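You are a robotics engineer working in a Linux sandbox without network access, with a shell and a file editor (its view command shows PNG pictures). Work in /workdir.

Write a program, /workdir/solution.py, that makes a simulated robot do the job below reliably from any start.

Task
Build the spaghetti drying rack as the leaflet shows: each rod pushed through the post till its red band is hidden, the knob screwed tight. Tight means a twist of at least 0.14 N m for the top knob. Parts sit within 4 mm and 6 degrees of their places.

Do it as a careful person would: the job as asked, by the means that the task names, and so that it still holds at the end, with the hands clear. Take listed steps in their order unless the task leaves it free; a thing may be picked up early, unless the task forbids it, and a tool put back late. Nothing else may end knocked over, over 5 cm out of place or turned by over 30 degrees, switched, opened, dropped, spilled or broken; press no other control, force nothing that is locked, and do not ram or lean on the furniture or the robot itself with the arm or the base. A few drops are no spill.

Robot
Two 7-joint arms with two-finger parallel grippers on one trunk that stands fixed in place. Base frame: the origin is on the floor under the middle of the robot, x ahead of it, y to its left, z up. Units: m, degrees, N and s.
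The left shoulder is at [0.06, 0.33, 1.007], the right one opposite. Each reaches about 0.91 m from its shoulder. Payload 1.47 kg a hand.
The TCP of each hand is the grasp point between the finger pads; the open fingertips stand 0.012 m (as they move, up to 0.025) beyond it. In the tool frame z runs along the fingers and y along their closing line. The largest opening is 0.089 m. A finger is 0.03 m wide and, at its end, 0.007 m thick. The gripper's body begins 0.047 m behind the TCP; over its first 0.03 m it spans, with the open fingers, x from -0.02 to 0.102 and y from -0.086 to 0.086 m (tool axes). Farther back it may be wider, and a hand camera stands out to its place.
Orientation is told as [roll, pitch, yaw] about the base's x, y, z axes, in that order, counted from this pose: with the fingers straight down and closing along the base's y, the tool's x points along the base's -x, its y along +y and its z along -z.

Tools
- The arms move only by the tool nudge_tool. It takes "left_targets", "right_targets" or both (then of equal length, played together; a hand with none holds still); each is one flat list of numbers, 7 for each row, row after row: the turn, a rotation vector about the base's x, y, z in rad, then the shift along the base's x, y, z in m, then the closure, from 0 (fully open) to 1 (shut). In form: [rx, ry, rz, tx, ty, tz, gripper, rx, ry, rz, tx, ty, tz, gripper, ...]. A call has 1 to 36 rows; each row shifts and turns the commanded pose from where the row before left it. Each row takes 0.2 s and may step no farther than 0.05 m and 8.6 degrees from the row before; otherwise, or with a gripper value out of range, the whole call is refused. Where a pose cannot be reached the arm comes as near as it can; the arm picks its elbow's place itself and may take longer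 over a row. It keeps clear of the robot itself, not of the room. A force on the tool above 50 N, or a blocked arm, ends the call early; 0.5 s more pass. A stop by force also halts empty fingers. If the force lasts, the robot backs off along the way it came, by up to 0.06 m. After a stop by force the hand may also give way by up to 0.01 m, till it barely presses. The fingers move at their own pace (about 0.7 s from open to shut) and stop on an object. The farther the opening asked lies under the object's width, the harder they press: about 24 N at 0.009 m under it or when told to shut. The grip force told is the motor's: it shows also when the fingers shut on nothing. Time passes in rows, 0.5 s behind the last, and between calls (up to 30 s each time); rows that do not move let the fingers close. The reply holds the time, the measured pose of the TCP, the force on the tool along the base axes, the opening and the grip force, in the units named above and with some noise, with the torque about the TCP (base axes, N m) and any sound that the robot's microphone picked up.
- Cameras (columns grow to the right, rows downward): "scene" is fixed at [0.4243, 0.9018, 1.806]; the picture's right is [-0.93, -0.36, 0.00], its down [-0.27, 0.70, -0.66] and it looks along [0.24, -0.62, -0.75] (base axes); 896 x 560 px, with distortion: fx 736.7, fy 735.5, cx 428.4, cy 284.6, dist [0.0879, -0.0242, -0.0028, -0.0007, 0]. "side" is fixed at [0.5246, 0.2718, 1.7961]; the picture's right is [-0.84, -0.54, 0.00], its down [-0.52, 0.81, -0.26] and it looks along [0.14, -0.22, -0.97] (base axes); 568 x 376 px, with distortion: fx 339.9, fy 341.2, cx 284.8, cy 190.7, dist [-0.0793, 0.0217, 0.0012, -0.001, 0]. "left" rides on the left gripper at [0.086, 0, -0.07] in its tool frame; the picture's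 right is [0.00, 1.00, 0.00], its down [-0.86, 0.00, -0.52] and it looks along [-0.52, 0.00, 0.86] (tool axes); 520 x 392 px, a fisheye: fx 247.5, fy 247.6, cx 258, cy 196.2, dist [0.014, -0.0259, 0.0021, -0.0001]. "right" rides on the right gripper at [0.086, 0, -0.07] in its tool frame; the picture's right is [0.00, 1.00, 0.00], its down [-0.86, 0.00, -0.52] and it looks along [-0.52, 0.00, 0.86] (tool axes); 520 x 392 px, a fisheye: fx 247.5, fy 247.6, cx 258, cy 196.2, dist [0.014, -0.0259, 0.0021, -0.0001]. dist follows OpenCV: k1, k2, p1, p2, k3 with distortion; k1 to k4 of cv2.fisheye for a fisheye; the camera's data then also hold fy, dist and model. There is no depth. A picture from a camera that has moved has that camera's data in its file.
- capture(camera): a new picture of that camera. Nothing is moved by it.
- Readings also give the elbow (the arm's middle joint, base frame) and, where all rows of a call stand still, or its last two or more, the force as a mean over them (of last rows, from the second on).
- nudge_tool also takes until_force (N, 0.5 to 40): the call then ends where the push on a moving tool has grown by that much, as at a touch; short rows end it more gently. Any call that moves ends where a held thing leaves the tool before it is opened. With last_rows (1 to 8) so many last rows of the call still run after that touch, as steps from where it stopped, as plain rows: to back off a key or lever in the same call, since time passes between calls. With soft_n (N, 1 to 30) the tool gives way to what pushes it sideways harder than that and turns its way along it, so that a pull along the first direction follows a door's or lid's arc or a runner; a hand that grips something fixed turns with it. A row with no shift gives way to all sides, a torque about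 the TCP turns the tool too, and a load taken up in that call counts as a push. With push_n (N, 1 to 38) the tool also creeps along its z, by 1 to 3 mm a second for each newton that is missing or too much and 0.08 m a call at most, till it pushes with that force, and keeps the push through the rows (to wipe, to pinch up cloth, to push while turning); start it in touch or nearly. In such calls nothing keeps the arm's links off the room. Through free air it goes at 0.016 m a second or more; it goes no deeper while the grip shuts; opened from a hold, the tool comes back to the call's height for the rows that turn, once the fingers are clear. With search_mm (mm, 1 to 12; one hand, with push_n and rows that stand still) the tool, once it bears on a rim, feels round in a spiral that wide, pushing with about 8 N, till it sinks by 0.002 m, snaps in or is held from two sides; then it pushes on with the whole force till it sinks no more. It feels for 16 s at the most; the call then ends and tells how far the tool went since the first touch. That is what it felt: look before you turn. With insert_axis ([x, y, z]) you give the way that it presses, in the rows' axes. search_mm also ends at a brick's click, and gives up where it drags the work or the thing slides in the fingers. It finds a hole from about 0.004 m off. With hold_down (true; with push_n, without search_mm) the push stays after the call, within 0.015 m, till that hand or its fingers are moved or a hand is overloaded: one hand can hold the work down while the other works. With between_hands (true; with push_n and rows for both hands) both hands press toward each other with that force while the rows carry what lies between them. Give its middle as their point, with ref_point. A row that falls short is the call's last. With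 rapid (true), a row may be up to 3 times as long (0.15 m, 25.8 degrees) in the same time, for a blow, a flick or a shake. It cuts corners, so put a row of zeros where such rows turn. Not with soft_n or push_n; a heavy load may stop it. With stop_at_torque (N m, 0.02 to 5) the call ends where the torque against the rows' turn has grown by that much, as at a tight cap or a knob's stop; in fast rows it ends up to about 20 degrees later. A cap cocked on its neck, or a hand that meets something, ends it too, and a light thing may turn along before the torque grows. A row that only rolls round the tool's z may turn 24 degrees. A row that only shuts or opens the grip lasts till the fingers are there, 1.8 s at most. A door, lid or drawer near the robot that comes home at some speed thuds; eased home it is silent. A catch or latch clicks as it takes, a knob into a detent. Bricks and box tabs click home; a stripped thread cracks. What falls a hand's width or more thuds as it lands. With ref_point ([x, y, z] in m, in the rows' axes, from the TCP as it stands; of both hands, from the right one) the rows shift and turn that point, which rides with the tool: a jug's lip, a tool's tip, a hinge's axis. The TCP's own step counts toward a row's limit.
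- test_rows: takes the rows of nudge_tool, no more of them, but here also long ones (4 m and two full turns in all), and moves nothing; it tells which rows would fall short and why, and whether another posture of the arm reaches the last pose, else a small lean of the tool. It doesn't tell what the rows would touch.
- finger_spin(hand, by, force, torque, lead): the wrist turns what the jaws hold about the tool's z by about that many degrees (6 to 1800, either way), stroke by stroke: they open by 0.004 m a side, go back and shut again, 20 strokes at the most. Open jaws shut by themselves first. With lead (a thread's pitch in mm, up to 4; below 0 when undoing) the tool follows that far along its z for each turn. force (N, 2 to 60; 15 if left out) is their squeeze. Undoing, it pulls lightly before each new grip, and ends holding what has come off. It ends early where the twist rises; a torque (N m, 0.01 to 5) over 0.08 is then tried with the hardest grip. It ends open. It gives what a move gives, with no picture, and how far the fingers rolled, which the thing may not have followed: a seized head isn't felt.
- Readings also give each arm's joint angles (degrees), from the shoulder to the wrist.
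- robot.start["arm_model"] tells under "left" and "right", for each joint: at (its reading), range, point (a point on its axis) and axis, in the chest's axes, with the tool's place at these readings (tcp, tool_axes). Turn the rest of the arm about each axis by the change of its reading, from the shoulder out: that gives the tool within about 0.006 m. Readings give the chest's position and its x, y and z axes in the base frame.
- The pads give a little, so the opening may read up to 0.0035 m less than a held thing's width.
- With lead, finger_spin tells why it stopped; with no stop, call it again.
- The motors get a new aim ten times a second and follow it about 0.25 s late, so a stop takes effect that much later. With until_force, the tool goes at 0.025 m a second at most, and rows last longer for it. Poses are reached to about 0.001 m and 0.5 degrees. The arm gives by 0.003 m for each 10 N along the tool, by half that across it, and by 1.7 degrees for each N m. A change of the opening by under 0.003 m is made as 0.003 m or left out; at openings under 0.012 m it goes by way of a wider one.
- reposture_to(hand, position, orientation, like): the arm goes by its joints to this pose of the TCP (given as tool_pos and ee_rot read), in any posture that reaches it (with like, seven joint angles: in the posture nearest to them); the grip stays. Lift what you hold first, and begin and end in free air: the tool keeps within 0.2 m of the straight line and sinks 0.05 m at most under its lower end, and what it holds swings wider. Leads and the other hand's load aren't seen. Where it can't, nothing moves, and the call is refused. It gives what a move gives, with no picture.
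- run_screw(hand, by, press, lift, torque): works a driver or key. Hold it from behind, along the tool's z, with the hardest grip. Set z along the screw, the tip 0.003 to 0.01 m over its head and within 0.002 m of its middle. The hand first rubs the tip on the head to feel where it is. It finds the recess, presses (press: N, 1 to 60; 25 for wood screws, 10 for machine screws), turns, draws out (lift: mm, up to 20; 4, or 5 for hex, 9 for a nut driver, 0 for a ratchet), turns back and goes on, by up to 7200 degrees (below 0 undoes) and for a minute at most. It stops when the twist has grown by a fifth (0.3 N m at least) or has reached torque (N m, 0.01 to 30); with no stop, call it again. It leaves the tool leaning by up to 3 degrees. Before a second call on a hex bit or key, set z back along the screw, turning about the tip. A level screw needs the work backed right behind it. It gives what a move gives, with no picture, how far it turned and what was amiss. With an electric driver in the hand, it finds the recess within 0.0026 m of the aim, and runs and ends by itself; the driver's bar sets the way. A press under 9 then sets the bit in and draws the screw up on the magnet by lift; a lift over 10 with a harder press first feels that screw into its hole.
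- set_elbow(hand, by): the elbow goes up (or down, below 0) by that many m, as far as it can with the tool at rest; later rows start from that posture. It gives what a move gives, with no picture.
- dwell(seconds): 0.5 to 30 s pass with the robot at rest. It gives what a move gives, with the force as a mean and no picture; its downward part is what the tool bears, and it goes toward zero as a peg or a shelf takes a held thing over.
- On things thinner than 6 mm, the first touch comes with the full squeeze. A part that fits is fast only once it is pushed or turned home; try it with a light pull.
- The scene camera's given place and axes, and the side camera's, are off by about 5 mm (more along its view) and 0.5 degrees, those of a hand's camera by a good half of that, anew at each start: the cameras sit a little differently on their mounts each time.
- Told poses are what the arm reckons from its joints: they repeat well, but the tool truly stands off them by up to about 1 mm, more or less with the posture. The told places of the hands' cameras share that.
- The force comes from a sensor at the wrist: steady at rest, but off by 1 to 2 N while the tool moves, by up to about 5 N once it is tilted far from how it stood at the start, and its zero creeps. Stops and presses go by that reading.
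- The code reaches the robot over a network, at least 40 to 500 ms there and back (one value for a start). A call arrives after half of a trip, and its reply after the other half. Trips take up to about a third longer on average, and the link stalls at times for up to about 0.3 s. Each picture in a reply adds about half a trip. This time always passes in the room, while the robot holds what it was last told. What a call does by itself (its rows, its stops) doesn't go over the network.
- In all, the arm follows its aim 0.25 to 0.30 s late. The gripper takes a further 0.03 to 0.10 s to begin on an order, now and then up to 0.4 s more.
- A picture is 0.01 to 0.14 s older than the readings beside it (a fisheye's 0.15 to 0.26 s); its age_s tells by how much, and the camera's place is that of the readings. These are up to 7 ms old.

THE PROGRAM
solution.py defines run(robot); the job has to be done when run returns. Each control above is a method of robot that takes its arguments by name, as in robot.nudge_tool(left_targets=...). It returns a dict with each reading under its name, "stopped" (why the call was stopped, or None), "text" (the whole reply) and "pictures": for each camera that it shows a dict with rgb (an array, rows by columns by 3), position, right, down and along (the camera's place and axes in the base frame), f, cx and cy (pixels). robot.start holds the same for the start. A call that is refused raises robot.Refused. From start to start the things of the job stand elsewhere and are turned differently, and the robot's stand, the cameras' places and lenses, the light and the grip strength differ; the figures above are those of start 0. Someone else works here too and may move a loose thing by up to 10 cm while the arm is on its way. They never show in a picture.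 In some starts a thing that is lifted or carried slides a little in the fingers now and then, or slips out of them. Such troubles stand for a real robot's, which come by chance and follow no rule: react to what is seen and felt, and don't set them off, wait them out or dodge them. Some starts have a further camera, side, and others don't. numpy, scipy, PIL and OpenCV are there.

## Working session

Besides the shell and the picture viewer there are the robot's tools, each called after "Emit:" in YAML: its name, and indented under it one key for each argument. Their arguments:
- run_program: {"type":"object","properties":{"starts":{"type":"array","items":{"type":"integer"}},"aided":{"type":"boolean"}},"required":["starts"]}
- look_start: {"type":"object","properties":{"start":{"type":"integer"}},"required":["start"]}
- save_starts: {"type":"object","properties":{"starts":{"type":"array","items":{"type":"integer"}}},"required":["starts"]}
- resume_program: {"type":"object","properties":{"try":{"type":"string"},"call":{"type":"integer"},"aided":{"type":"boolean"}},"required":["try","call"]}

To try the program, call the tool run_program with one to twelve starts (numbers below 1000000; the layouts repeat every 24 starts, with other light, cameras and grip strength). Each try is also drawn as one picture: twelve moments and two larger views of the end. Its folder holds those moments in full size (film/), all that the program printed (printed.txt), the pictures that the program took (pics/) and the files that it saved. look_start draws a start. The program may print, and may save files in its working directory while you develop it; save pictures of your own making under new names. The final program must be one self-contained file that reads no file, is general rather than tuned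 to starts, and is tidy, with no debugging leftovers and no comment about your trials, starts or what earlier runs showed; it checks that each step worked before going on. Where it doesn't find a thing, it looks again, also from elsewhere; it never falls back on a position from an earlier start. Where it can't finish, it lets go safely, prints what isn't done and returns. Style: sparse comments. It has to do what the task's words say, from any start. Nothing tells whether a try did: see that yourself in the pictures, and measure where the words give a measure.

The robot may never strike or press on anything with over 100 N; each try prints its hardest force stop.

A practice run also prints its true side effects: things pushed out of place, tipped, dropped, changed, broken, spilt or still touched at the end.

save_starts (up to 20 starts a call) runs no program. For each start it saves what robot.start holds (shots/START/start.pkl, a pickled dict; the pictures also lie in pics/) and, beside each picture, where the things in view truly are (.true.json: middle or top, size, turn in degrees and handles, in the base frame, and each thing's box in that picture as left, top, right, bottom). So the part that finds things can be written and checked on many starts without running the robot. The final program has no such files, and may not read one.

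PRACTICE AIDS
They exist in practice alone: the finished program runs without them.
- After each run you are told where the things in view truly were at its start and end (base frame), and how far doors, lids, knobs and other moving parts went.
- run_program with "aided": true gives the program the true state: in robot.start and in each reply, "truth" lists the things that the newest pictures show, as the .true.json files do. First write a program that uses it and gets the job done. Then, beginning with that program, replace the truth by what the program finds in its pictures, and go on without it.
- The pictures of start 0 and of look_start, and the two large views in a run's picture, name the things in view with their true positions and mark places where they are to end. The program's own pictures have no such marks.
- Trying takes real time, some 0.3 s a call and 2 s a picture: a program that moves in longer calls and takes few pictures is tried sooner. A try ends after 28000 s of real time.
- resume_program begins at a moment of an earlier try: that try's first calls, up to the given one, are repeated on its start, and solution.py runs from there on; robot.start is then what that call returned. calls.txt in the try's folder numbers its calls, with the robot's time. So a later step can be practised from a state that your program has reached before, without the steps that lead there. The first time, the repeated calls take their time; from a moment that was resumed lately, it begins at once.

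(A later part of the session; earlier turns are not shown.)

```bash
cd /workdir; ls; ls src dev | head -100; cat /tmp/p1.py; wc -l src/*.py
```

```text
dev
pics
runs
shots
solution.py
src
src_024
src_027
src_029
src_030
start0
dev:
S.py
base.py
c1.py
c2.py
cam.py
crop.py
devtail.py
empty.py
j1.py
k1.py
kin.py
meas.py
mk.sh
mont.py
pv.py
rods.py
short.sh
show.py
t1.py
t10.py
t11.py
t2.py
t3.py
t4.py
t5.py
t50.py
t51.py
t52.py
t53.py
t54.py
t6.py
t7.py
t8.py
t9.py
tr.sh
truth.py
tv.py
v
x1.py
x2.py
x20.py
x21.py
x22.py
x3.py
x4.py
x5.py
x6.py
x7.py
x8.py
x9.py
y1.py
y2.py
y3.py
y4.py
y5.py
y6.py
y7.py
y8.py
y9.py
z1.py
z10.py
z11.py
z2.py
z3.py
z4.py
z5.py
z6.py
z7.py
z8.py
z9.py

src:
a_geom.py
b_shapes.py
c_fit.py
d_find.py
e_arm.py
f_work.py
g_job.py
import re
def sub(f,a,b):
    s=open(f).read(); assert s.count(a)==1,(f,a,s.count(a)); open(f,'w').write(s.replace(a,b))
def between(f,a,b,new):
    s=open(f).read(); i=s.index(a); j=s.index(b,i); open(f,'w').write(s[:i]+new+s[j:])
   108 src/a_geom.py
   263 src/b_shapes.py
   205 src/c_fit.py
   233 src/d_find.py
   187 src/e_arm.py
   400 src/f_work.py
   757 src/g_job.py
  2153 total
```

```bash
cd /workdir; cat src/d_find.py
```

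```text
# ---------------------------------------------------------------- finding the parts

CELL = 0.003
GRID = np.stack(np.meshgrid(np.arange(0.35, 1.1, CELL), np.arange(-0.75, 0.75, CELL), 0, indexing='ij'), -1)[:, :, 0]
YAWS = range(0, 180, 3)


def top_down(view, z, known=(), step=1):
    """The picture laid on the level plane at z; nan where that is out of sight or a known body is seen."""
    points, coarse = GRID[::step, ::step] + z * EZ, GRID[::4, ::4] + z * EZ
    px = view.project(points)
    covered = first_hit(coarse.reshape(-1, 3), view.pose[:3, 3], view.solids + solids_of(known, view.tools)) < np.inf
    covered = cv2.resize(covered.reshape(coarse.shape[:2]).astype(np.float32), points.shape[1::-1])
    return np.where((view.inside(px) & (covered < 0.2))[..., None], view.sample(px), np.nan).astype(np.float32)


def woodness(colour):
    return np.clip((colour[..., 0] - colour[..., 2]) / 60, 0, 1) * np.clip(colour[..., 1] / 140, 0, 1)


def redness(colour):
    return np.clip(3 * (colour[..., 0] - 2 * colour[..., 1] + colour[..., 2]) / (colour.sum(-1) + 30), 0, 1)


def agreed(views, z, quality, known=()):
    """How much of a quality the plane at z has in all the views that show it."""
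    return np.nan_to_num(np.fmin.reduce([quality(top_down(view, z, known)) for view in views]))


def part_level(views):
    """The height at which the views agree best on where there is wood."""
    def agreement(z):
        maps = np.array([woodness(top_down(view, z, step=2)) for view in views]) ** 2
        maps = maps[:, np.isfinite(maps).sum(0) >= 2]
        return np.nanmin(maps, 0).sum() / np.nanmax(maps, 0).sum()
    coarse = max(np.arange(0.62, 0.9, 0.02), key=agreement)
    return max(coarse + np.arange(-0.015, 0.016, 0.005), key=agreement)


def bare_table(views, z):
    """The cells at which some view shows the table's green."""
    ahead = (abs(GRID[..., 0] - 0.7) < 0.2) & (abs(GRID[..., 1]) < 0.6)
    bare = np.zeros(GRID.shape[:2], bool)
    for view in views:
        colour = top_down(view, z)
        green = (colour[..., 1] - colour[..., 0]) / (colour.sum(-1) + 10)
        bare |= green > max(np.nanpercentile(np.r_[green[ahead], 0], 90) - 0.045, 0.02)
    bare = cv2.morphologyEx(cv2.medianBlur(bare.astype(np.uint8), 5), cv2.MORPH_CLOSE, np.ones((5, 5)))
    return bare > 0


def footprint(body, margin):
    """The cells under a body."""
    cells = np.zeros(GRID.shape[:2], bool)
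    for at, half in placed(body.pose, UpperFoot.solids if isinstance(body.shape, LowerFoot) else body.shape.solids):
        cells |= (abs(apply(inv(at), GRID + at[2, 3] * EZ)) < half + margin).all(-1)
    return cells


def bar_scores(image, length, width, margin, yaws=YAWS):
    """For each yaw and cell, how much brighter a rectangle there is than its border."""
    r = np.arange(-int(length / 2 / CELL) - 8, int(length / 2 / CELL) + 9) * CELL
    offsets, scores = np.stack(np.meshgrid(r, r, 0, indexing='ij'), -1)[:, :, 0], []
    for yaw in yaws:
        u, v = abs(offsets @ bearing(yaw)) - length / 2, abs(offsets @ bearing(yaw + 90)) - width / 2
        inner = np.clip(0.5 - np.maximum(u, v) / CELL, 0, 1)
        sides, ends = (u < 0) & (v > CELL / 2) & (v < margin), (v < 0) & (u > CELL / 2) & (u < margin)
        kernel = inner / inner.sum() - 0.7 * sides / sides.sum() - 0.3 * ends / ends.sum()
        scores.append(cv2.filter2D(image, -1, kernel))
    return np.array(scores)


def peaks(scores, length, width, count, least):
    """The best places and yaws, each more than a length or a width from the others."""
    best, which = scores.max(0), scores.argmax(0)
    for _ in range(count):
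        i = np.unravel_index(best.argmax(), best.shape)
        if best[i] < least:
            return
        yaw, away = YAWS[which[i]], GRID - GRID[i]
        best[(abs(away @ bearing(yaw)) < length) & (abs(away @ bearing(yaw + 90)) < width)] = -1
        yield GRID[i], yaw


def best_of(bodies):
    return max(bodies, key=lambda body: body.score, default=None)


def foot_at(views, shape, point, yaw, known):
    foot = Body(shape, upright(point - FOOT_H * EZ, yaw))
    fit(views, [foot], [give((12, 12, 8), (0.5, 3, 5))], known, reach=10)
    slide(views, foot, along(EX, 0.03), known)
    fit(views, [foot], [give(6, (1, 3, 3))], known)
    return foot


def post_at(views, point, yaw, known):
    """Tries the post both ways round and at every roll."""
    line = Body(Post([0] * RODS), lying(point, yaw) @ shift(z=-0.13))
    fit(views, [line], [give((12, 8, 12), (3, 5, 12))], known, reach=10)
    ways = [line.pose, line.pose @ turn(EY, 180, (0, 0, 0.13))]
    posts = [Body(Post(), way @ turn(EZ, roll)) for way in ways for roll in range(-90, 90, 15)]
    post = max(posts, key=lambda body: slide(views, body, along(EZ, 0.05), known))
    fit(views, [post], [give(4, (2, 2, 10))], known)
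    return post


def knob_at(views, point, known):
    """Tries the knob standing, on its head and on its side."""
    middle = shift(z=-KNOB_H / 2)
    ways = [frame(point), frame(point) @ turn(EX, 180)] + [lying(point, yaw) for yaw in range(0, 360, 30)]
    knobs = [Body(Knob(), way @ middle) for way in ways]
    for knob in knobs:
        fit(views, [knob], [give(8, (8, 8, 0.1))], known, reach=8)
    return best_of(knobs)


def find_bars(views, table, shapes, known):
    """Finds the feet and the post; a shape that is not seen is left out."""
    level, candidates, found = table + FOOT_H, [], []
    wood = cv2.morphologyEx(agreed(views, level, woodness, known), cv2.MORPH_CLOSE, np.ones((5, 5)))
    for point, yaw in peaks(bar_scores(wood, 0.27, 0.041, 0.012), 0.16, 0.03, 8, 0.1):
        point = point + level * EZ
        for shape in shapes:
            if isinstance(shape, Post):
                candidates.append(post_at(views, point, yaw, known))
            else:
                candidates += [foot_at(views, shape, point, yaw + turned, known)
                               for turned in ((0, 90) if isinstance(shape, Cross) else (0,))]
    for body in sorted(candidates, key=lambda body: -body.score):
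        taken = any(body.shape.name == other.shape.name or same_place(body, other) for other in found)
        if body.score > 0.5 and not taken:
            found.append(body)
    return found


def same_place(a, b):
    return norm(a.middle - b.middle) < 0.025 and abs(a.axis @ b.axis) > 0.9


def find_rods(views, table, known, rods):
    """Finds loose rods other than those given."""
    rods, count = list(rods), len(rods)
    for view in views:
        colour = np.nan_to_num(top_down(view, table + 0.02, known))
        bands = bar_scores(redness(colour), BAND_L, 2 * ROD_R, 0.009)
        sticks = bar_scores(woodness(colour), ROD_L, 2 * ROD_R, 0.009)
        for point, yaw in peaks(np.sqrt(np.clip(bands, 0, 1) * np.clip(sticks, 0, 1)), 0.03, 0.009, 14, 0.12):
            rod = Body(Rod(), lying(point + (table + 0.02) * EZ, yaw))
            fit([view], [rod], [give((5, 8, 5), (3, 3, 0.1))], known, reach=6)
            fit([view], [rod], [give((2, 4, 2), (2, 1, 0.1))], known, reach=2)
            sight = unit(rod.at - view.pose[:3, 3])
            if rod.score > 0.7 and all(norm(np.cross(other.at - rod.at, sight)) > 0.011 for other in rods):
                rods.append(rod)
    return rods[count:]


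def band_offset(views, hole, known):
    """How far along the hole a rod's band is from the middle, going by the red that shows; 0 if none does."""
    places = np.arange(-ROD_L / 2, ROD_L / 2, 0.001)
    points, red = apply(hole, np.outer(places, EZ) + (ROD_R - 0.001) * EY), np.zeros(len(places), bool)
    for view in views:
        px = view.project(points)
        seen = view.inside(px) & ~hidden(points, view.pose[:3, 3], view.solids + solids_of(known, view.tools))
        red |= seen & (redness(view.sample(px[None])[0]) > 0.45)
    runs = np.split(places, np.flatnonzero(np.diff(red)) + 1)[int(not red[0])::2]
    band = max(runs, key=len, default=())
    if len(band) < 2:
        return 0.0
    outer = band[abs(band).argmax()]
    return outer - np.sign(outer) * BAND_L / 2


def centre_post(post, rods):
    """Moves the post to where the lines of its rods meet."""
    holes = [post.pose @ hole_frame(k) for k in range(len(rods))]
    aside = [apply(inv(hole), rod.at)[0] for hole, rod in zip(holes, rods)]
    slopes = np.array([np.r_[hole[:3, 0], np.cross(hole[:3, 3] - post.at, hole[:3, 0])] for hole in holes])
    weighted = slopes.T * [(rod.score / 0.0007) ** 2 for rod in rods]
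    prior = np.diag(give((3, 3, 0.01), (0.3, 0.3, 0.01)) ** -2)
    post.pose = stepped(post.pose, np.linalg.solve(weighted @ slopes + prior, weighted @ aside))


def threaded_rods(view, post, known):
    """The rods in the post as this view shows them; None for one of which no end is seen."""
    def bed(k):
        return post.pose @ hole_frame(k) @ shift(y=ROD_R - HOLE_R)

    rods = [Body(Rod(), bed(k) @ shift(z=off)) for k, off in enumerate(post.shape.rods)]
    scene = [body for body in known if body is not post] + [Body(Post(seated=True), post.pose)] + rods
    for reach in (8, 4):
        fit([view], rods, [give((2, 0.3, 0.1), (0.3, 3, 0.1))] * len(rods), scene, reach)
        centre_post(post, rods)
        for k, (rod, off) in enumerate(zip(rods, post.shape.rods)):
            rod.pose = frame(bed(k)[:3, 3], rod.pose[:3, :3]) @ shift(z=off)
    for rod, off in zip(rods, post.shape.rods):
        hole = rod.pose @ shift(z=-off)
        band = band_offset([view], hole, [body for body in scene if body is not rod])
        rod.pose = hole @ shift(z=band or off)
        slide([view], rod, along(EZ, 0.012 if band else 0.06, 0.001), scene)
    fit([view], rods, [give((1, 0.3, 3), (0.3, 1, 0.1))] * len(rods), scene, reach=2)

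    def seen(rod):
        ends = apply(rod.pose, [(0, ROD_R, s * (ROD_L / 2 + d)) for s in (-1, 1) for d in (-0.004, 0.004)])
        free = ~hidden(ends, view.pose[:3, 3], view.solids + solids_of(scene, view.tools))
        return rod.score > 0.5 and (free & view.inside(view.project(ends))).reshape(2, 2).all(1).any()

    return [rod if seen(rod) else None for rod in rods]


def stub_at(view, shape, pose, known):
    """Fits the end of a round part from several starts, since a gleam beside a flank looks like its edge."""
    across = unit(np.cross(EZ, pose[:3, 3] - view.pose[:3, 3]))
    ends = [Body(shape, frame(offset) @ pose) for offset in along(across, 0.002, 0.001)]
    for end in ends:
        fit([view], [end], [give(2, 0.3)], known, reach=1.5)
    return max(ends, key=lambda end: end.score + contrasts(view, end, np.zeros((1, 3)), known).mean() / 2)


def stud_offset(view, post, knob, known):
    """The way from the knob's mouth to the stud's tip; only its part across the sight is sure."""
    top = stub_at(view, Stub(POST_R, 0.04, WOOD), post.pose @ shift(z=POST_H), known)
    neck = stub_at(view, Stub(NECK_R, 0.013, RED), knob.world(view.tools) @ turn(EX, 180), known)
    return apply(top.pose, STUD_H * EZ) - neck.at


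def find_knob(views, table, known):
    level = table + 0.022
    blobs = bar_scores(agreed(views, level, redness, known), 0.028, 0.028, 0.015, yaws=[0])
    knob = best_of(knob_at(views, point + level * EZ, known) for point, _ in peaks(blobs, 0.03, 0.03, 3, 0.15))
    return knob if knob and knob.score > 0.45 else None
```

```bash
cd /workdir; cat src/g_job.py
```

```text
# ---------------------------------------------------------------- the job

BUILD_YAW, ROD_HEADING, POST_LAG, KNOB_GRIP, TIGHT = 45, 80, 8, 0.04, 0.14
ROD_GRASPS = (0.07, 58), (0.056, 60), (0.045, 62), (0.09, 58), (0.1, 45)
TIPPING, FOOT_HEADING = (-27, 63), 50
ABOVE = (0, 25), (-45, 22), (45, 22), (-20, 12), (20, 35), (-80, 25)
SEARCH = 0.001 * np.array([0 * EX] * 2 + [radius * bearing(start + a) for radius, start in ((1.1, 0), (2.2, 0), (1.8, 45))
                                          for a in (0, 180, 90, 270)])
SEATED_POST, STANDING_FOOT = give(2, (1, 1, 3)), give((3, 3, 0.3), (0.1, 0.1, 3))


def facing(place, held, heading):
    """The tool pose that brings a round part to its place with the camera towards heading."""
    tool = place @ inv(held)
    return turn(place[:3, 2], heading - azimuth(tool[:3, 0]), place[:3, 3]) @ tool


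def foot_grasps(foot, offsets=(0.045, 0.07, 0.09)):
    grasps = [(turn(EZ, flip) @ hand_at((-offset, 0, FOOT_H - 0.002), 0, tilt), offset * 400 + tilt)
              for offset in offsets for tilt in (0, 25, 45) for flip in (0, 180)]
    grasps.sort(key=lambda g: g[1] + 0.05 * abs(azimuth((foot.pose @ g[0])[:3, 0])))
    return [grasp for grasp, _ in grasps]


def knob_hold(middle, heading, tilt):
    return hand_at(middle, heading, tilt, 0.0184) @ shift(x=0.003)


def axis_grasp(body, height, sense, tilt, depth):
    """A grasp across a lying round part, in the part's frame."""
    point = apply(body.pose, (0, 0, height))
    slope = np.degrees(np.arcsin(sense * body.axis[2]))
    return inv(body.pose) @ hand_at(point, azimuth(sense * body.axis), tilt + slope, depth)


def corner_depth(tilt, under):
    """The depth of a tilted grasp at which the fingers' lowest corner is that far under the point taken."""
    return 0.025 + (0.015 * np.sin(np.radians(tilt)) - under) / np.cos(np.radians(tilt))


class Job(Workshop):
    def __init__(self, robot):
        super().__init__(robot)
        self.base = self.post = self.knob = None
        self.tight, self.checks_due, self.lift = False, 0, 0.0
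        self.mishaps = Failed, robot.Refused, ValueError

    def part(self, kind):
        if not self.parts(kind):
            raise Failed(f'the {kind.name} is not in sight')
        return self.parts(kind)[0]

    def add(self, body):
        if body in self.loose:
            self.loose.remove(body)
        self.built.append(body)
        return body

    def fit_rack(self, views, reach=3):
        """Follows the feet and the post, which has some play in them; one that shows badly goes with the other."""
        before = {body: body.pose for body in (self.base, self.post) if body}
        fit(views, list(before), [STANDING_FOOT, SEATED_POST][:len(before)], self.bodies, reach)
        best = best_of(before)
        for body, pose in before.items():
            if body.score < 0.4:
                body.pose = frame(best.at - before[best][:3, 3]) @ pose if best.score >= 0.4 else pose
        if best.score < 0.4:
            raise Failed('the rack is not where it was')
        if self.post:
            play = wrap(azimuth(self.post.pose[:3, 0]) - azimuth(self.base.axis), 90)
            if self.post.shape.filled == RODS or abs(play) > 7:
                self.post.pose = self.post.pose @ turn(EZ, -play)

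    def post_top(self):
        return apply(self.post.pose, POST_H * EZ)

    def choose_site(self):
        """A place where the feet can turn and both hands reach the post."""
        room, inset = self.room([b for b in self.loose if isinstance(b.shape, (LowerFoot, Knob))])
        distance = norm((GRID - self.chains[LEFT].shoulder)[..., :2], axis=-1)
        cost = (0.5 * distance + 10 * np.maximum(SWEEP + 0.008 - room, 0) + np.maximum(SWEEP + 0.03 - room, 0)
                + 3 * np.maximum(0.11 - inset, 0) + 8 * np.maximum(distance - 0.605, 0) + (inset < 0.06))
        offset, tilt = ROD_GRASPS[0]
        for i in np.argsort(cost[::2, ::2], axis=None)[:400:4]:
            site = GRID[::2, ::2].reshape(-1, 3)[i] + self.table * EZ
            top = site + (FOOT_H + POST_H) * EZ
            threading = hand_at(top - offset * bearing(ROD_HEADING), ROD_HEADING, tilt)
            if self.reaches(LEFT, hand_at(top + 0.07 * EZ, 0)) and self.reaches(RIGHT, threading):
                self.site = site
                return
        raise Failed('there is no room to build the rack')

    def handy(self, point):
        """Whether the left arm gets to a point past the finished rack."""
        way, rack = ((p - self.chains[LEFT].shoulder)[:2] for p in (point, self.base.at if self.base else self.site))
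        return norm(np.clip(rack @ way / (way @ way), 0, 1) * way - rack) > SWEEP + 0.06

    def tipping_place(self, knob):
        """A spot and a heading at which the left hand can tip the knob by a quarter turn."""
        for heading in (0, -40, -80):
            spots = self.spots(knob, 0.04, self.chains[LEFT].shoulder, (0 * EX, 0.1 * bearing(heading)))
            for spot in spots[:30:3]:
                poses = [knob_hold(spot + 0.0185 * EZ + 0.01 * EX, heading, tilt) for tilt in TIPPING]
                if all(self.can_put(LEFT, knob, pose, 0.06) for pose in poses):
                    return [(spot, heading)]
        return []

    def knob_moves(self, knob):
        """Ways to pick the knob up and set it down, those that leave it nearest to ready first."""
        lies, moves, bench = abs(knob.axis[2]) < 0.7, [], self.tipping_place(knob)
        headings = sorted(wrap(azimuth(knob.axis) + np.arange(0, 360, 90)), key=abs) if lies else (0, -35, 35, -70, 70)
        spots = [spot for spot in self.spots(knob, 0.03, self.chains[LEFT].shoulder) if self.handy(spot)]
        spots = [spot for spot in spots[:40:2] if self.can_put(LEFT, knob, hand_at(spot + KNOB_GRIP * EZ, 0), 0.056)]
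        for heading in headings:
            slope = np.degrees(np.arctan2(knob.axis @ bearing(heading), -knob.axis[2]))
            by_ends = abs(knob.axis @ bearing(heading + 90)) > 0.7
            for tip in (0,) if by_ends else (wrap(180 - slope), 90, -90, 0):
                for tilt in (tilt for tilt in (0, *TIPPING, 30, 50) if -31 < tilt + tip < 68):
                    rise = 0 if by_ends else round(-np.cos(np.radians(slope + tip)))
                    grasp = inv(knob.pose) @ knob_hold(knob.middle, heading, tilt)
                    ready = [(spot, end) for spot in spots[:6] for end in (0, -40, 40)] if rise == 1 else []
                    halfway = [(spot, end + way) for spot, end in bench for way in ((90, -90) if by_ends else (0,))]
                    for rank, ends in ((2, ready), (rise, halfway * bool(rise < 1 or tip))):
                        places = [knob_hold(spot + 0.0185 * EZ, end, tilt + tip) @ inv(grasp) for spot, end in ends]
                        moves += [(-rank, abs(heading) + abs(tip) / 2, (grasp, 0.06, places))] if places else []
        return [move for *_, move in sorted(moves, key=lambda move: move[:2])]

    def knob_grasp(self, knob):
        grasps = [inv(knob.pose) @ hand_at(knob.at + KNOB_GRIP * EZ, heading) for heading in (0, -40, 40, -80, 80)]
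        return next((grasp for grasp in grasps if self.can_take(LEFT, knob, grasp, 0.056)), None)

    def ready_knob(self):
        """Stands the knob upright where the left hand can take it once the rods are in."""
        for _ in range(6):
            knob = self.part(Knob)
            hand = LEFT if knob.middle[1] > 0 else RIGHT
            self.make_way(hand)
            if self.strained(hand):
                self.go_home(hand)
            views = self.close_views(hand, knob.middle, 2, depth=0.1)
            seen = knob_at(views, knob.middle, [b for b in self.bodies if b is not knob]) if views else knob
            if seen.score < 0.55:
                self.lose(knob)
                raise Failed('the knob is not where it was')
            knob.pose = seen.pose
            if abs(knob.axis[2]) > 0.7:
                knob.pose = frame(knob.middle) @ turn(EX, 0 if knob.axis[2] > 0 else 180) @ shift(z=-KNOB_H / 2)
            if knob.axis[2] > 0.7 and (self.post or self.handy(knob.at)) and self.knob_grasp(knob) is not None:
                return knob
            self.carry(knob, self.knob_moves(knob), hand)
        raise Failed('the knob does not stand upright')

    def bring(self, body, grasps, opening, hand, wanted):
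        """Lays a long part down at a place where wanted() finds a grasp on it for that hand."""
        near, places = np.array([0.66, 1.2 * HOME[hand][1, 3]]), []
        for yaw in (0, 30, -30, 60, -60, 90, -90):
            level = turn(np.cross(body.axis, EZ), -np.degrees(np.arcsin(body.axis[2])))
            for spot in self.spots(body, 0.04, near, along(bearing(yaw), 0.12, 0.03))[:3]:
                for way in (0,) if isinstance(body.shape, Post) else (0, 180):
                    rot = (turn(EZ, yaw + way - azimuth(body.axis)) @ level @ body.pose)[:3, :3]
                    place = frame(spot + body.shape.rests * EZ, rot) @ shift(z=-body.shape.middle)
                    places.append((norm(spot[:2] - near) + abs(yaw) / 400, place))
        places.sort(key=lambda entry: entry[0])
        places = list(islice((place for _, place in places if wanted(Body(body.shape, place)) is not None), 12))
        self.carry(body, [(grasp, opening, places) for grasp in grasps], hand)

    def lay_lower_foot(self):
        if self.site is None:
            self.choose_site()
        if any(knob.axis[2] < 0.7 or not self.handy(knob.at) for knob in self.parts(Knob)):
            self.ready_knob()
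        foot = self.part(LowerFoot)
        options = []
        for grasp in foot_grasps(foot):
            places = [upright(self.site, BUILD_YAW + flip) for flip in (0, 180)]
            options.append((grasp, 0.066, sorted(places, key=lambda p: abs(azimuth((p @ grasp)[:3, 0])))))
        hand = self.carry(foot, options)
        fit([self.look(hand)], [foot], [give((4, 4, 1), (0.1, 0.1, 4))], self.bodies, reach=5)
        if foot.score < 0.6:
            self.lose(foot)
            raise Failed('the lower foot does not lie where it should')
        self.base = self.add(foot)

    def lower_in(self, body, seat, depth, point, views):
        """Lowers a held part by depth into the seat that seat() gives."""
        hand = body.hand
        for offset in SEARCH:
            self.go(hand, shift(z=depth + 0.005) @ seat() @ inv(body.pose), speed=0.06)
            pictures = views()
            self.check_hold(body, pictures)
            self.fit_rack(pictures, reach=2)
            goal = seat() @ frame(offset) @ inv(body.pose)
            self.go(hand, shift(z=depth + 0.003) @ goal, speed=0.04)
            self.home_in(hand, shift(z=depth + 0.003) @ goal, apply(body.pose, point), within=0.0003, free=-EZ)
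            self.feel(hand, (0, 0, -depth - 0.008), 6, step=0.002)
            if self.width(hand) < 0.006:
                raise Failed(f'the {body.shape.name} slipped out')
            if body.world(self.tools())[2, 3] - seat()[2, 3] < 0.35 * depth:
                return
            self.go(hand, shift(z=0.006) @ self.tool(hand), speed=0.04)
        raise Failed(f'the {body.shape.name} does not go in')

    def upper_foot_grasp(self, foot):
        return next((g for g in foot_grasps(foot, (0.045, 0.065)) if self.can_take(LEFT, foot, g, 0.062)), None)

    def cross_upper_foot(self):
        foot = self.part(UpperFoot)
        grasp = self.upper_foot_grasp(foot)
        if grasp is None:
            return self.bring(foot, foot_grasps(foot), 0.062, LEFT, self.upper_foot_grasp)
        self.make_way(LEFT)
        self.take(LEFT, foot, [grasp], 0.062)
        flip = min((90, -90), key=lambda a: abs(azimuth((self.base.pose @ turn(EZ, a) @ grasp)[:3, 0])))

        def seat():
            return self.base.pose @ turn(EZ, flip)

        self.travel(LEFT, shift(z=0.05) @ seat() @ inv(foot.pose))
        self.fit_rack([self.look(LEFT)], reach=5)
        self.lower_in(foot, seat, FOOT_H / 2, (0, 0, 0), lambda: [self.look(LEFT)])
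        self.let_go(foot)
        self.go(LEFT, shift(z=0.08) @ self.aim[LEFT], speed=0.12)
        self.loose.remove(foot)
        if not self.see_cross([self.look(LEFT)]):
            self.lost.append(foot.middle)
            raise Failed('the feet are not joined')

    def see_cross(self, views):
        cross = Body(Cross(), self.base.pose)
        fit(views, [cross], [STANDING_FOOT], reach=3)
        if cross.score > 0.72:
            self.base, self.built = cross, [cross]
        return self.base is cross

    def turn_cross(self, degrees):
        """Turns the joined feet on the table by the upper one."""
        grasps = [self.base.pose @ turn(EZ, a) @ hand_at((-0.05, 0, FOOT_H - 0.002), 0) for a in (90, -90)]
        start = min(grasps, key=lambda g: abs(wrap(azimuth(g[:3, 0]) + degrees / 2 + 20)))
        self.make_way(LEFT)
        self.grip(LEFT, 0.066)
        self.travel(LEFT, shift(z=0.05) @ start)
        self.feel(LEFT, (0, 0, -0.05), 4)
        self.grip(LEFT)
        turns = [turn(EZ, a, self.base.at) for a in np.linspace(0, degrees, int(abs(degrees) / 4) + 2)[1:]]
        self.play(LEFT, [t @ start for t in turns + turns[-1:] * 2])
        self.base.pose = turns[-1] @ self.base.pose
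        self.grip(LEFT, 0.066)
        self.go(LEFT, shift(z=0.08) @ self.aim[LEFT], speed=0.12)
        self.fit_rack([self.look(LEFT)], reach=8)

    def post_grasp(self, post):
        grasps = [axis_grasp(post, height, 1, 0, 0.01) for height in (0.12, 0.1, 0.08) if abs(azimuth(post.axis)) < 100]
        return next((grasp for grasp in grasps if self.can_take(LEFT, post, grasp, 0.056)), None)

    def stand_post(self):
        post = self.part(Post)
        grasp = self.post_grasp(post)
        if grasp is None:
            grasps = [axis_grasp(post, 0.14 - sense * offset, sense, tilt, 0.012)
                      for offset in (0, 0.06) for tilt in (0, 25, 45) for sense in (1, -1)]
            return self.bring(post, grasps, 0.056, LEFT, self.post_grasp)
        need = wrap(BUILD_YAW - 90 - azimuth((self.base.pose @ grasp)[:3, 2]), 180)
        if abs(need) > 22:
            return self.turn_cross(need)
        self.make_way(LEFT)
        self.take(LEFT, post, [grasp], 0.056)
        flip = min((0, 180), key=lambda a: abs(azimuth((self.base.pose @ turn(EZ, a) @ grasp)[:3, 2]) + 45))

        def seat():
            return self.base.pose @ shift(z=FOOT_H) @ turn(EZ, flip)

        def views():
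            return reconcile([self.look(hand) for hand in HANDS], [self.base, post], [STANDING_FOOT, HELD])

        self.travel(LEFT, shift(z=0.065) @ seat() @ inv(post.pose))
        self.travel(RIGHT, hand_at(self.base.at + 0.075 * EZ - 0.14 * bearing(50), 50, 68))
        self.fit_rack(views(), reach=5)
        self.lower_in(post, seat, TENON_H, (0, 0, -TENON_H), views)
        self.let_go(post)
        self.grip(LEFT, 0.07)
        self.withdraw(LEFT)
        self.loose.remove(post)
        seen = self.see_post([self.look(hand) for hand in HANDS])
< truncated lines 286-452 >
        self.go(RIGHT, frame(-0.03 * way + 0.04 * EZ) @ self.aim[RIGHT], speed=0.08)
        due, self.checks_due = self.checks_due, 2
        views = [self.look(hand) for hand in HANDS]
        self.fit_rack(views)
        off = band_offset(views, self.post.pose @ hole_frame(len(rods)), [Body(Post(rods, True), self.post.pose)])
        self.post.shape = Post(rods + [off], seated=True)
        if not off and len(rods) + 1 < RODS:
            self.checks_due = due
        self.go(RIGHT, frame(-0.08 * way) @ self.aim[RIGHT])
        self.go_home(RIGHT)

    def see_rod(self, views):
        """Looks for a rod in the lowest empty hole."""
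        hole = self.post.pose @ hole_frame(self.post.shape.filled)
        rod = Body(Rod(), hole @ shift(z=band_offset(views, hole, [self.post])))
        fit(views, [rod], [give((1, 1, 2), (2, 2, 0.1))], self.bodies)
        if rod.score > 0.5:
            self.post.shape = Post(self.post.shape.rods + [apply(inv(hole), rod.at)[2]], seated=True)
            self.loose = [body for body in self.loose if not same_place(body, rod)]
            self.checks_due = 2

    def measure_rods(self):
        """Sees from above how far each rod is off centre."""
        for hand in (RIGHT, LEFT):
            self.rest(hand)
        found = [[] for _ in self.post.shape.rods]
        for view in self.close_views(LEFT, self.post_top() - 0.1 * EZ, 3, depth=0.2, sides=ABOVE):
            self.fit_rack([view], reach=4)
            for k, rod in enumerate(threaded_rods(view, self.post, self.bodies)):
                found[k] += [apply(inv(self.post.pose @ hole_frame(k)), rod.at)[2]] if rod else []
        self.go_home(LEFT)
        if not all(found):
            raise Failed('not all rods are seen in the post')
        self.post.shape = Post([np.median(offsets) for offsets in found], seated=True)

    def centre_rod(self, k, attempt):
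        """Takes a rod that is in the post by one end and slides it to the middle."""
        rods = self.post.shape.rods
        rod = Body(Rod(), self.post.pose @ hole_frame(k) @ shift(z=rods[k]))

        def end_grasp(sense, back=0.0):
            return rod.pose @ axis_grasp(rod, -sense * (ROD_L / 2 - 0.03 + back), sense, 58, corner_depth(58, 0.009))

        def awkward(hand, sense):
            return abs(wrap(azimuth(sense * rod.axis) + 50 * np.sign(HOME[hand][1, 3])))

        ways = [(hand, sense) for hand in HANDS for sense in (1, -1)
                if awkward(hand, sense) < 75 and self.clearance(hand, end_grasp(sense), 0.026) > 0.002
                and self.reaches(hand, end_grasp(sense), end_grasp(sense, 0.06))]
        if not ways:
            raise Failed(f'rod {k + 1} is out of reach')
        hand, sense = sorted(ways, key=lambda way: awkward(*way))[attempt % len(ways)]
        self.grip(hand, 0.026)
        self.travel(hand, end_grasp(sense, 0.06))
        view = self.look(hand)
        self.fit_rack([view], reach=4)
        rod.pose = self.post.pose @ hole_frame(k) @ shift(z=rods[k])
        seen = threaded_rods(view, self.post, self.bodies)[k]
        if seen:
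            rod.pose = seen.pose @ shift(z=apply(inv(seen.pose), rod.at)[2])
        way = sense * rod.axis
        self.go(hand, end_grasp(sense, 0.04), speed=0.06)
        if self.feel(hand, 0.04 * way, 3) or not Rod.grips[0] < self.grip(hand) < Rod.grips[1]:
            raise Failed(f'the fingers missed rod {k + 1}')
        goal = self.tool(hand)[:3, 3] - rods[k] * rod.axis
        self.push_to(hand, lambda: way * ((goal - self.tool(hand)[:3, 3]) @ way))
        self.grip(hand, 0.026)
        self.post.shape = Post(rods[:k] + [0.0] + rods[k + 1:], seated=True)
        self.go(hand, frame(-0.06 * way) @ self.aim[hand], speed=0.06)
        self.free_hand(hand)

    def centre_rods(self):
        self.checks_due -= 1
        for attempt, slack in enumerate((0.0022, 0.0025, 0.003, 0.003)):
            self.measure_rods()
            crooked = [k for k, off in enumerate(self.post.shape.rods) if abs(off) > slack]
            if not crooked:
                self.checks_due = 0
                return
            for k in crooked if attempt < 3 else ():
                self.centre_rod(k, attempt // 2 + 1 - self.checks_due)
        raise Failed('a rod stays off centre')

    def side_view(self):
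        """The right hand's pose with its camera level with the post's top."""
        return hand_at(self.post_top() - 0.25 * bearing(ROD_HEADING), ROD_HEADING, 100) @ shift(-0.086, 0, 0.07)

    def way_to_stud(self, knob):
        """The way from the held knob's mouth to the stud's tip, seen from above and from the side."""
        views = [self.look(hand) for hand in HANDS]
        self.check_hold(knob, views)
        self.fit_rack(views)
        above, beside = (stud_offset(view, self.post, knob, self.bodies) for view in views)
        first, second = (unit(np.cross(EZ, self.post_top() - view.pose[:3, 3])) for view in views)
        return np.linalg.solve([first, second, EZ], [above @ first, beside @ second, beside[2]])

    def set_knob(self):
        if self.foot_hold() is None:
            self.turn_for_hold()
        knob = self.ready_knob()
        self.make_way(LEFT)
        self.take(LEFT, knob, [self.knob_grasp(knob)], 0.056)
        self.travel(LEFT, facing(self.post.pose @ shift(z=POST_H + STUD_H + 0.018), knob.pose, 0))
        self.travel(RIGHT, self.side_view())
        self.way_to_stud(knob)
        self.go(LEFT, facing(self.post.pose @ shift(z=POST_H + STUD_H + 0.005), knob.pose, 0), speed=0.05)
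        for offset in 0.9 * SEARCH:
            for _ in range(4):
                miss = self.way_to_stud(knob) + offset
                if norm(miss[:2]) < 0.0003:
                    break
                self.home_in(LEFT, frame(miss) @ self.tool(LEFT), knob.at, within=0.0002, free=-EZ)
            self.feel(LEFT, (0, 0, miss[2] - 0.009), 4, step=0.002)
            if self.way_to_stud(knob)[2] > 0.003:
                self.let_go(knob)
                self.knob = self.add(knob)
                return
            self.go(LEFT, shift(z=0.004) @ self.tool(LEFT), speed=0.04)
        raise Failed('the knob does not go on its stud')

    def foot_end(self, arm):
        heading = azimuth(self.base.axis) + arm
        return hand_at(self.base.at - 0.118 * bearing(heading) + 0.021 * EZ, heading, 66, 0.018)

    def foot_hold(self):
        """The arm of the feet whose end the right hand can take, as its angle from the lower foot."""
        for arm in sorted((0, 90, 180, 270), key=lambda arm: abs(wrap(azimuth(self.base.axis) + arm - FOOT_HEADING))):
            back = frame(-0.06 * bearing(azimuth(self.base.axis) + arm))
            poses = [self.foot_end(arm), back @ self.foot_end(arm)]
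            if all(self.fits(RIGHT, pose, 0.07) for pose in poses) and self.reaches(RIGHT, *poses):
                return arm
        return None

    def turn_for_hold(self):
        """Turns the rack until a foot points to where the right hand has room."""
        self.make_way(LEFT)
        need = wrap(FOOT_HEADING - 5 - azimuth(self.base.axis), 90)
        self.hold_post(azimuth(self.hole(RODS - 1)[:3, 2]))
        self.spin_rack(need + np.sign(need) * POST_LAG, self.lift)
        self.rest(LEFT)

    def hold_feet(self):
        """Takes the end of a foot with the right hand, so that the rack cannot turn; gives the way back."""
        self.grip(RIGHT, 0.07)
        arm = self.foot_hold()
        if arm is None:
            raise Failed('the feet are out of reach')
        back = -0.06 * bearing(azimuth(self.base.axis) + arm)
        self.travel(RIGHT, frame(back + 0.03 * EZ) @ self.foot_end(arm))
        self.fit_rack([self.look(hand) for hand in HANDS])
        self.go(RIGHT, frame(back + 0.03 * EZ) @ self.foot_end(arm), speed=0.08)
        self.feel(RIGHT, -0.028 * EZ, 8, step=0.005)
        if self.feel(RIGHT, -back, 8, step=0.005) or not Cross.grips[0] < self.grip(RIGHT) < Cross.grips[1]:
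            raise Failed('the fingers missed the foot')
        return frame(back + 0.004 * EZ)

    def tighten_knob(self):
        height = self.knob.at[2] - self.post_top()[2] + KNOB_GRIP
        if norm(self.aim[LEFT][:3, 3] - self.over_post(0, height)[:3, 3]) > 0.01:
            self.grip(LEFT, 0.06)
            self.travel(LEFT, self.over_post(0, height + 0.028))
        back = self.hold_feet()
        self.fit_rack([self.look(LEFT)])
        for _ in range(8):
            self.go(LEFT, self.over_post(azimuth(self.aim[LEFT][:3, 0]), max(height, KNOB_GRIP)), speed=0.04)
            self.call('finger_spin', hand=LEFT, by=720, lead=1.0, torque=1.5 * TIGHT)
            self.aim[LEFT], self.closure[LEFT] = self.tool(LEFT), 1 - self.width(LEFT) / OPEN
            height, twisted = self.aim[LEFT][2, 3] - self.post_top()[2], 'rose to the torque' in self.text
            if twisted:
                break
        self.grip(LEFT, 0.056)
        self.grip(RIGHT, 0.07)
        self.go(RIGHT, back @ self.aim[RIGHT], speed=0.08)
        self.move(LEFT, self.over_post(azimuth(self.aim[LEFT][:3, 0]), height + 0.035), speed=0.08)
        self.travel(RIGHT, self.side_view())
        views = [self.look(hand) for hand in HANDS]
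        self.fit_rack(views)
        self.see_knob(views)
        if not (twisted and self.knob and stud_offset(views[1], self.post, self.knob, self.bodies)[2] > STUD_H - 0.002):
            raise Failed('the knob is not screwed down')
        self.tight, self.checks_due = True, 2

    def see_knob(self, views):
        """Looks for the knob on the stud."""
        if self.knob:
            self.built.remove(self.knob)
        knob = Body(Knob(), self.post.pose @ shift(z=POST_H + 0.003))
        fit(views, [knob], [give((2, 2, 5), (2, 2, 0.1))], self.bodies, reach=5)
        self.knob = self.add(knob) if knob.score > 0.5 else None

    def survey(self, thorough):
        """Finds out afresh how far the rack is built and where the other parts lie."""
        views = [self.look(camera) for camera in (*HANDS, 'scene')]
        if self.base:
            self.find_rack(views)
        points = self.lost[-2:] + [np.array([0.68, y, 0]) for y in (0.3, -0.3) if thorough]
        for point in points:
            hand = LEFT if point[1] > 0 else RIGHT
            views += self.close_views(hand, np.array([min(point[0], 0.75), point[1], self.table]), 2, depth=0.2)
            self.go_home(hand)
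        if self.base and isinstance(self.base.shape, LowerFoot):
            self.see_cross(views)
        elif self.base and not self.post:
            self.see_post(views)
        elif self.post and self.post.shape.filled < RODS:
            self.see_rod(views)
        elif self.post and not self.tight:
            self.approach(RIGHT, self.side_view())
            self.see_knob([self.look(RIGHT)])
            self.go_home(RIGHT)
        done = (self.base, self.base and isinstance(self.base.shape, Cross), self.post, self.knob)
        kinds = [kind for kind, built in zip((LowerFoot, UpperFoot, Post, Knob), done) if not built]
        self.loose, self.lost = self.parts((Rod, *kinds)), []
        if self.loose:
            fit(views, self.loose, [resting_give(body) for body in self.loose], self.built)
        self.loose = [body for body in self.loose if body.score > 0.6]
        self.find_loose(views, [kind() for kind in kinds])
        for reach in (6, 3) if self.loose else ():
            fit(views, self.loose, [resting_give(body) for body in self.loose], self.built, reach)
        self.loose = [body for body in self.loose if body.score > 0.42]

    def sees_rack(self, views):
        try:
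            self.fit_rack(views, reach=8)
        except Failed:
            return False
        return all(body.score > 0.35 for body in (self.base, self.post) if body)

    def find_rack(self, views):
        """Finds what is built again, also where it has been shifted or has come apart."""
        if self.sees_rack(views):
            return
        found = isinstance(self.base.shape, Cross) and find_bars(views, self.table, [self.base.shape], [])
        if found:
            turned = wrap(azimuth(found[0].axis) - azimuth(self.base.axis), 90 if self.post else 180)
            move = frame((found[0].at - self.base.at) * (1, 1, 0)) @ turn(EZ, turned, self.base.at)
            for body in self.built:
                body.pose = move @ body.pose
            self.site = self.base.at
        if self.post:
            self.post.pose = upright(self.base.at + FOOT_H * EZ, azimuth(self.post.pose[:3, 0]))
        if self.sees_rack(views) or self.post and self.post.shape.filled:
            return
        self.base, self.post = self.base if found else None, None
        self.built = [self.base] if found else []

    def next_step(self):
        if self.bare is None:
            return 'finding the parts', self.first_look
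        if not self.base:
            return 'the lower foot', self.lay_lower_foot
        if isinstance(self.base.shape, LowerFoot):
            return 'the upper foot', self.cross_upper_foot
        if not self.post:
            return 'the post', self.stand_post
        if self.checks_due:
            return f'centring the rods up to rod {self.post.shape.filled}', self.centre_rods
        if self.post.shape.filled < RODS:
            return f'rod {self.post.shape.filled + 1}', self.push_rod
        if not self.knob:
            return 'the knob', self.set_knob
        return ('tightening the knob', self.tighten_knob) if not self.tight else (None, None)

    def clear_hands(self):
        for hand in (RIGHT, LEFT):
            try:
                self.free_hand(hand)
            except self.mishaps as trouble:
                print(f'Clearing the hands: {trouble}.')

    def build(self):
        """Works through the leaflet; after a step that failed it frees the hands and looks again."""
        tries, troubles = {}, 0
        while True:
            name, step = self.next_step()
            tries[name] = tries.get(name, 0) + 1
            if step is None or tries[name] > 7:
                return name
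            try:
                step()
                troubles = 0
            except self.mishaps as trouble:
                print(f'Trouble with {name}: {trouble}.')
                troubles += 1
                self.clear_hands()
                try:
                    if self.bare is not None:
                        self.survey(thorough=troubles > 1)
                except self.mishaps as trouble:
                    print(f'Looking again: {trouble}.')


def run(robot):
    job = Job(robot)
    try:
        left = job.build()
    finally:
        job.clear_hands()
    crooked = [k + 1 for k, off in enumerate(job.post.shape.rods if job.post else ()) if abs(off) > 0.003]
    if crooked:
        print(f'Not done: rods {crooked} are off centre.')
    if left:
        print(f'Not done: {left} and what follows it.')
    if not left and not crooked:
        print('The rack is built and the knob is tight.')
```

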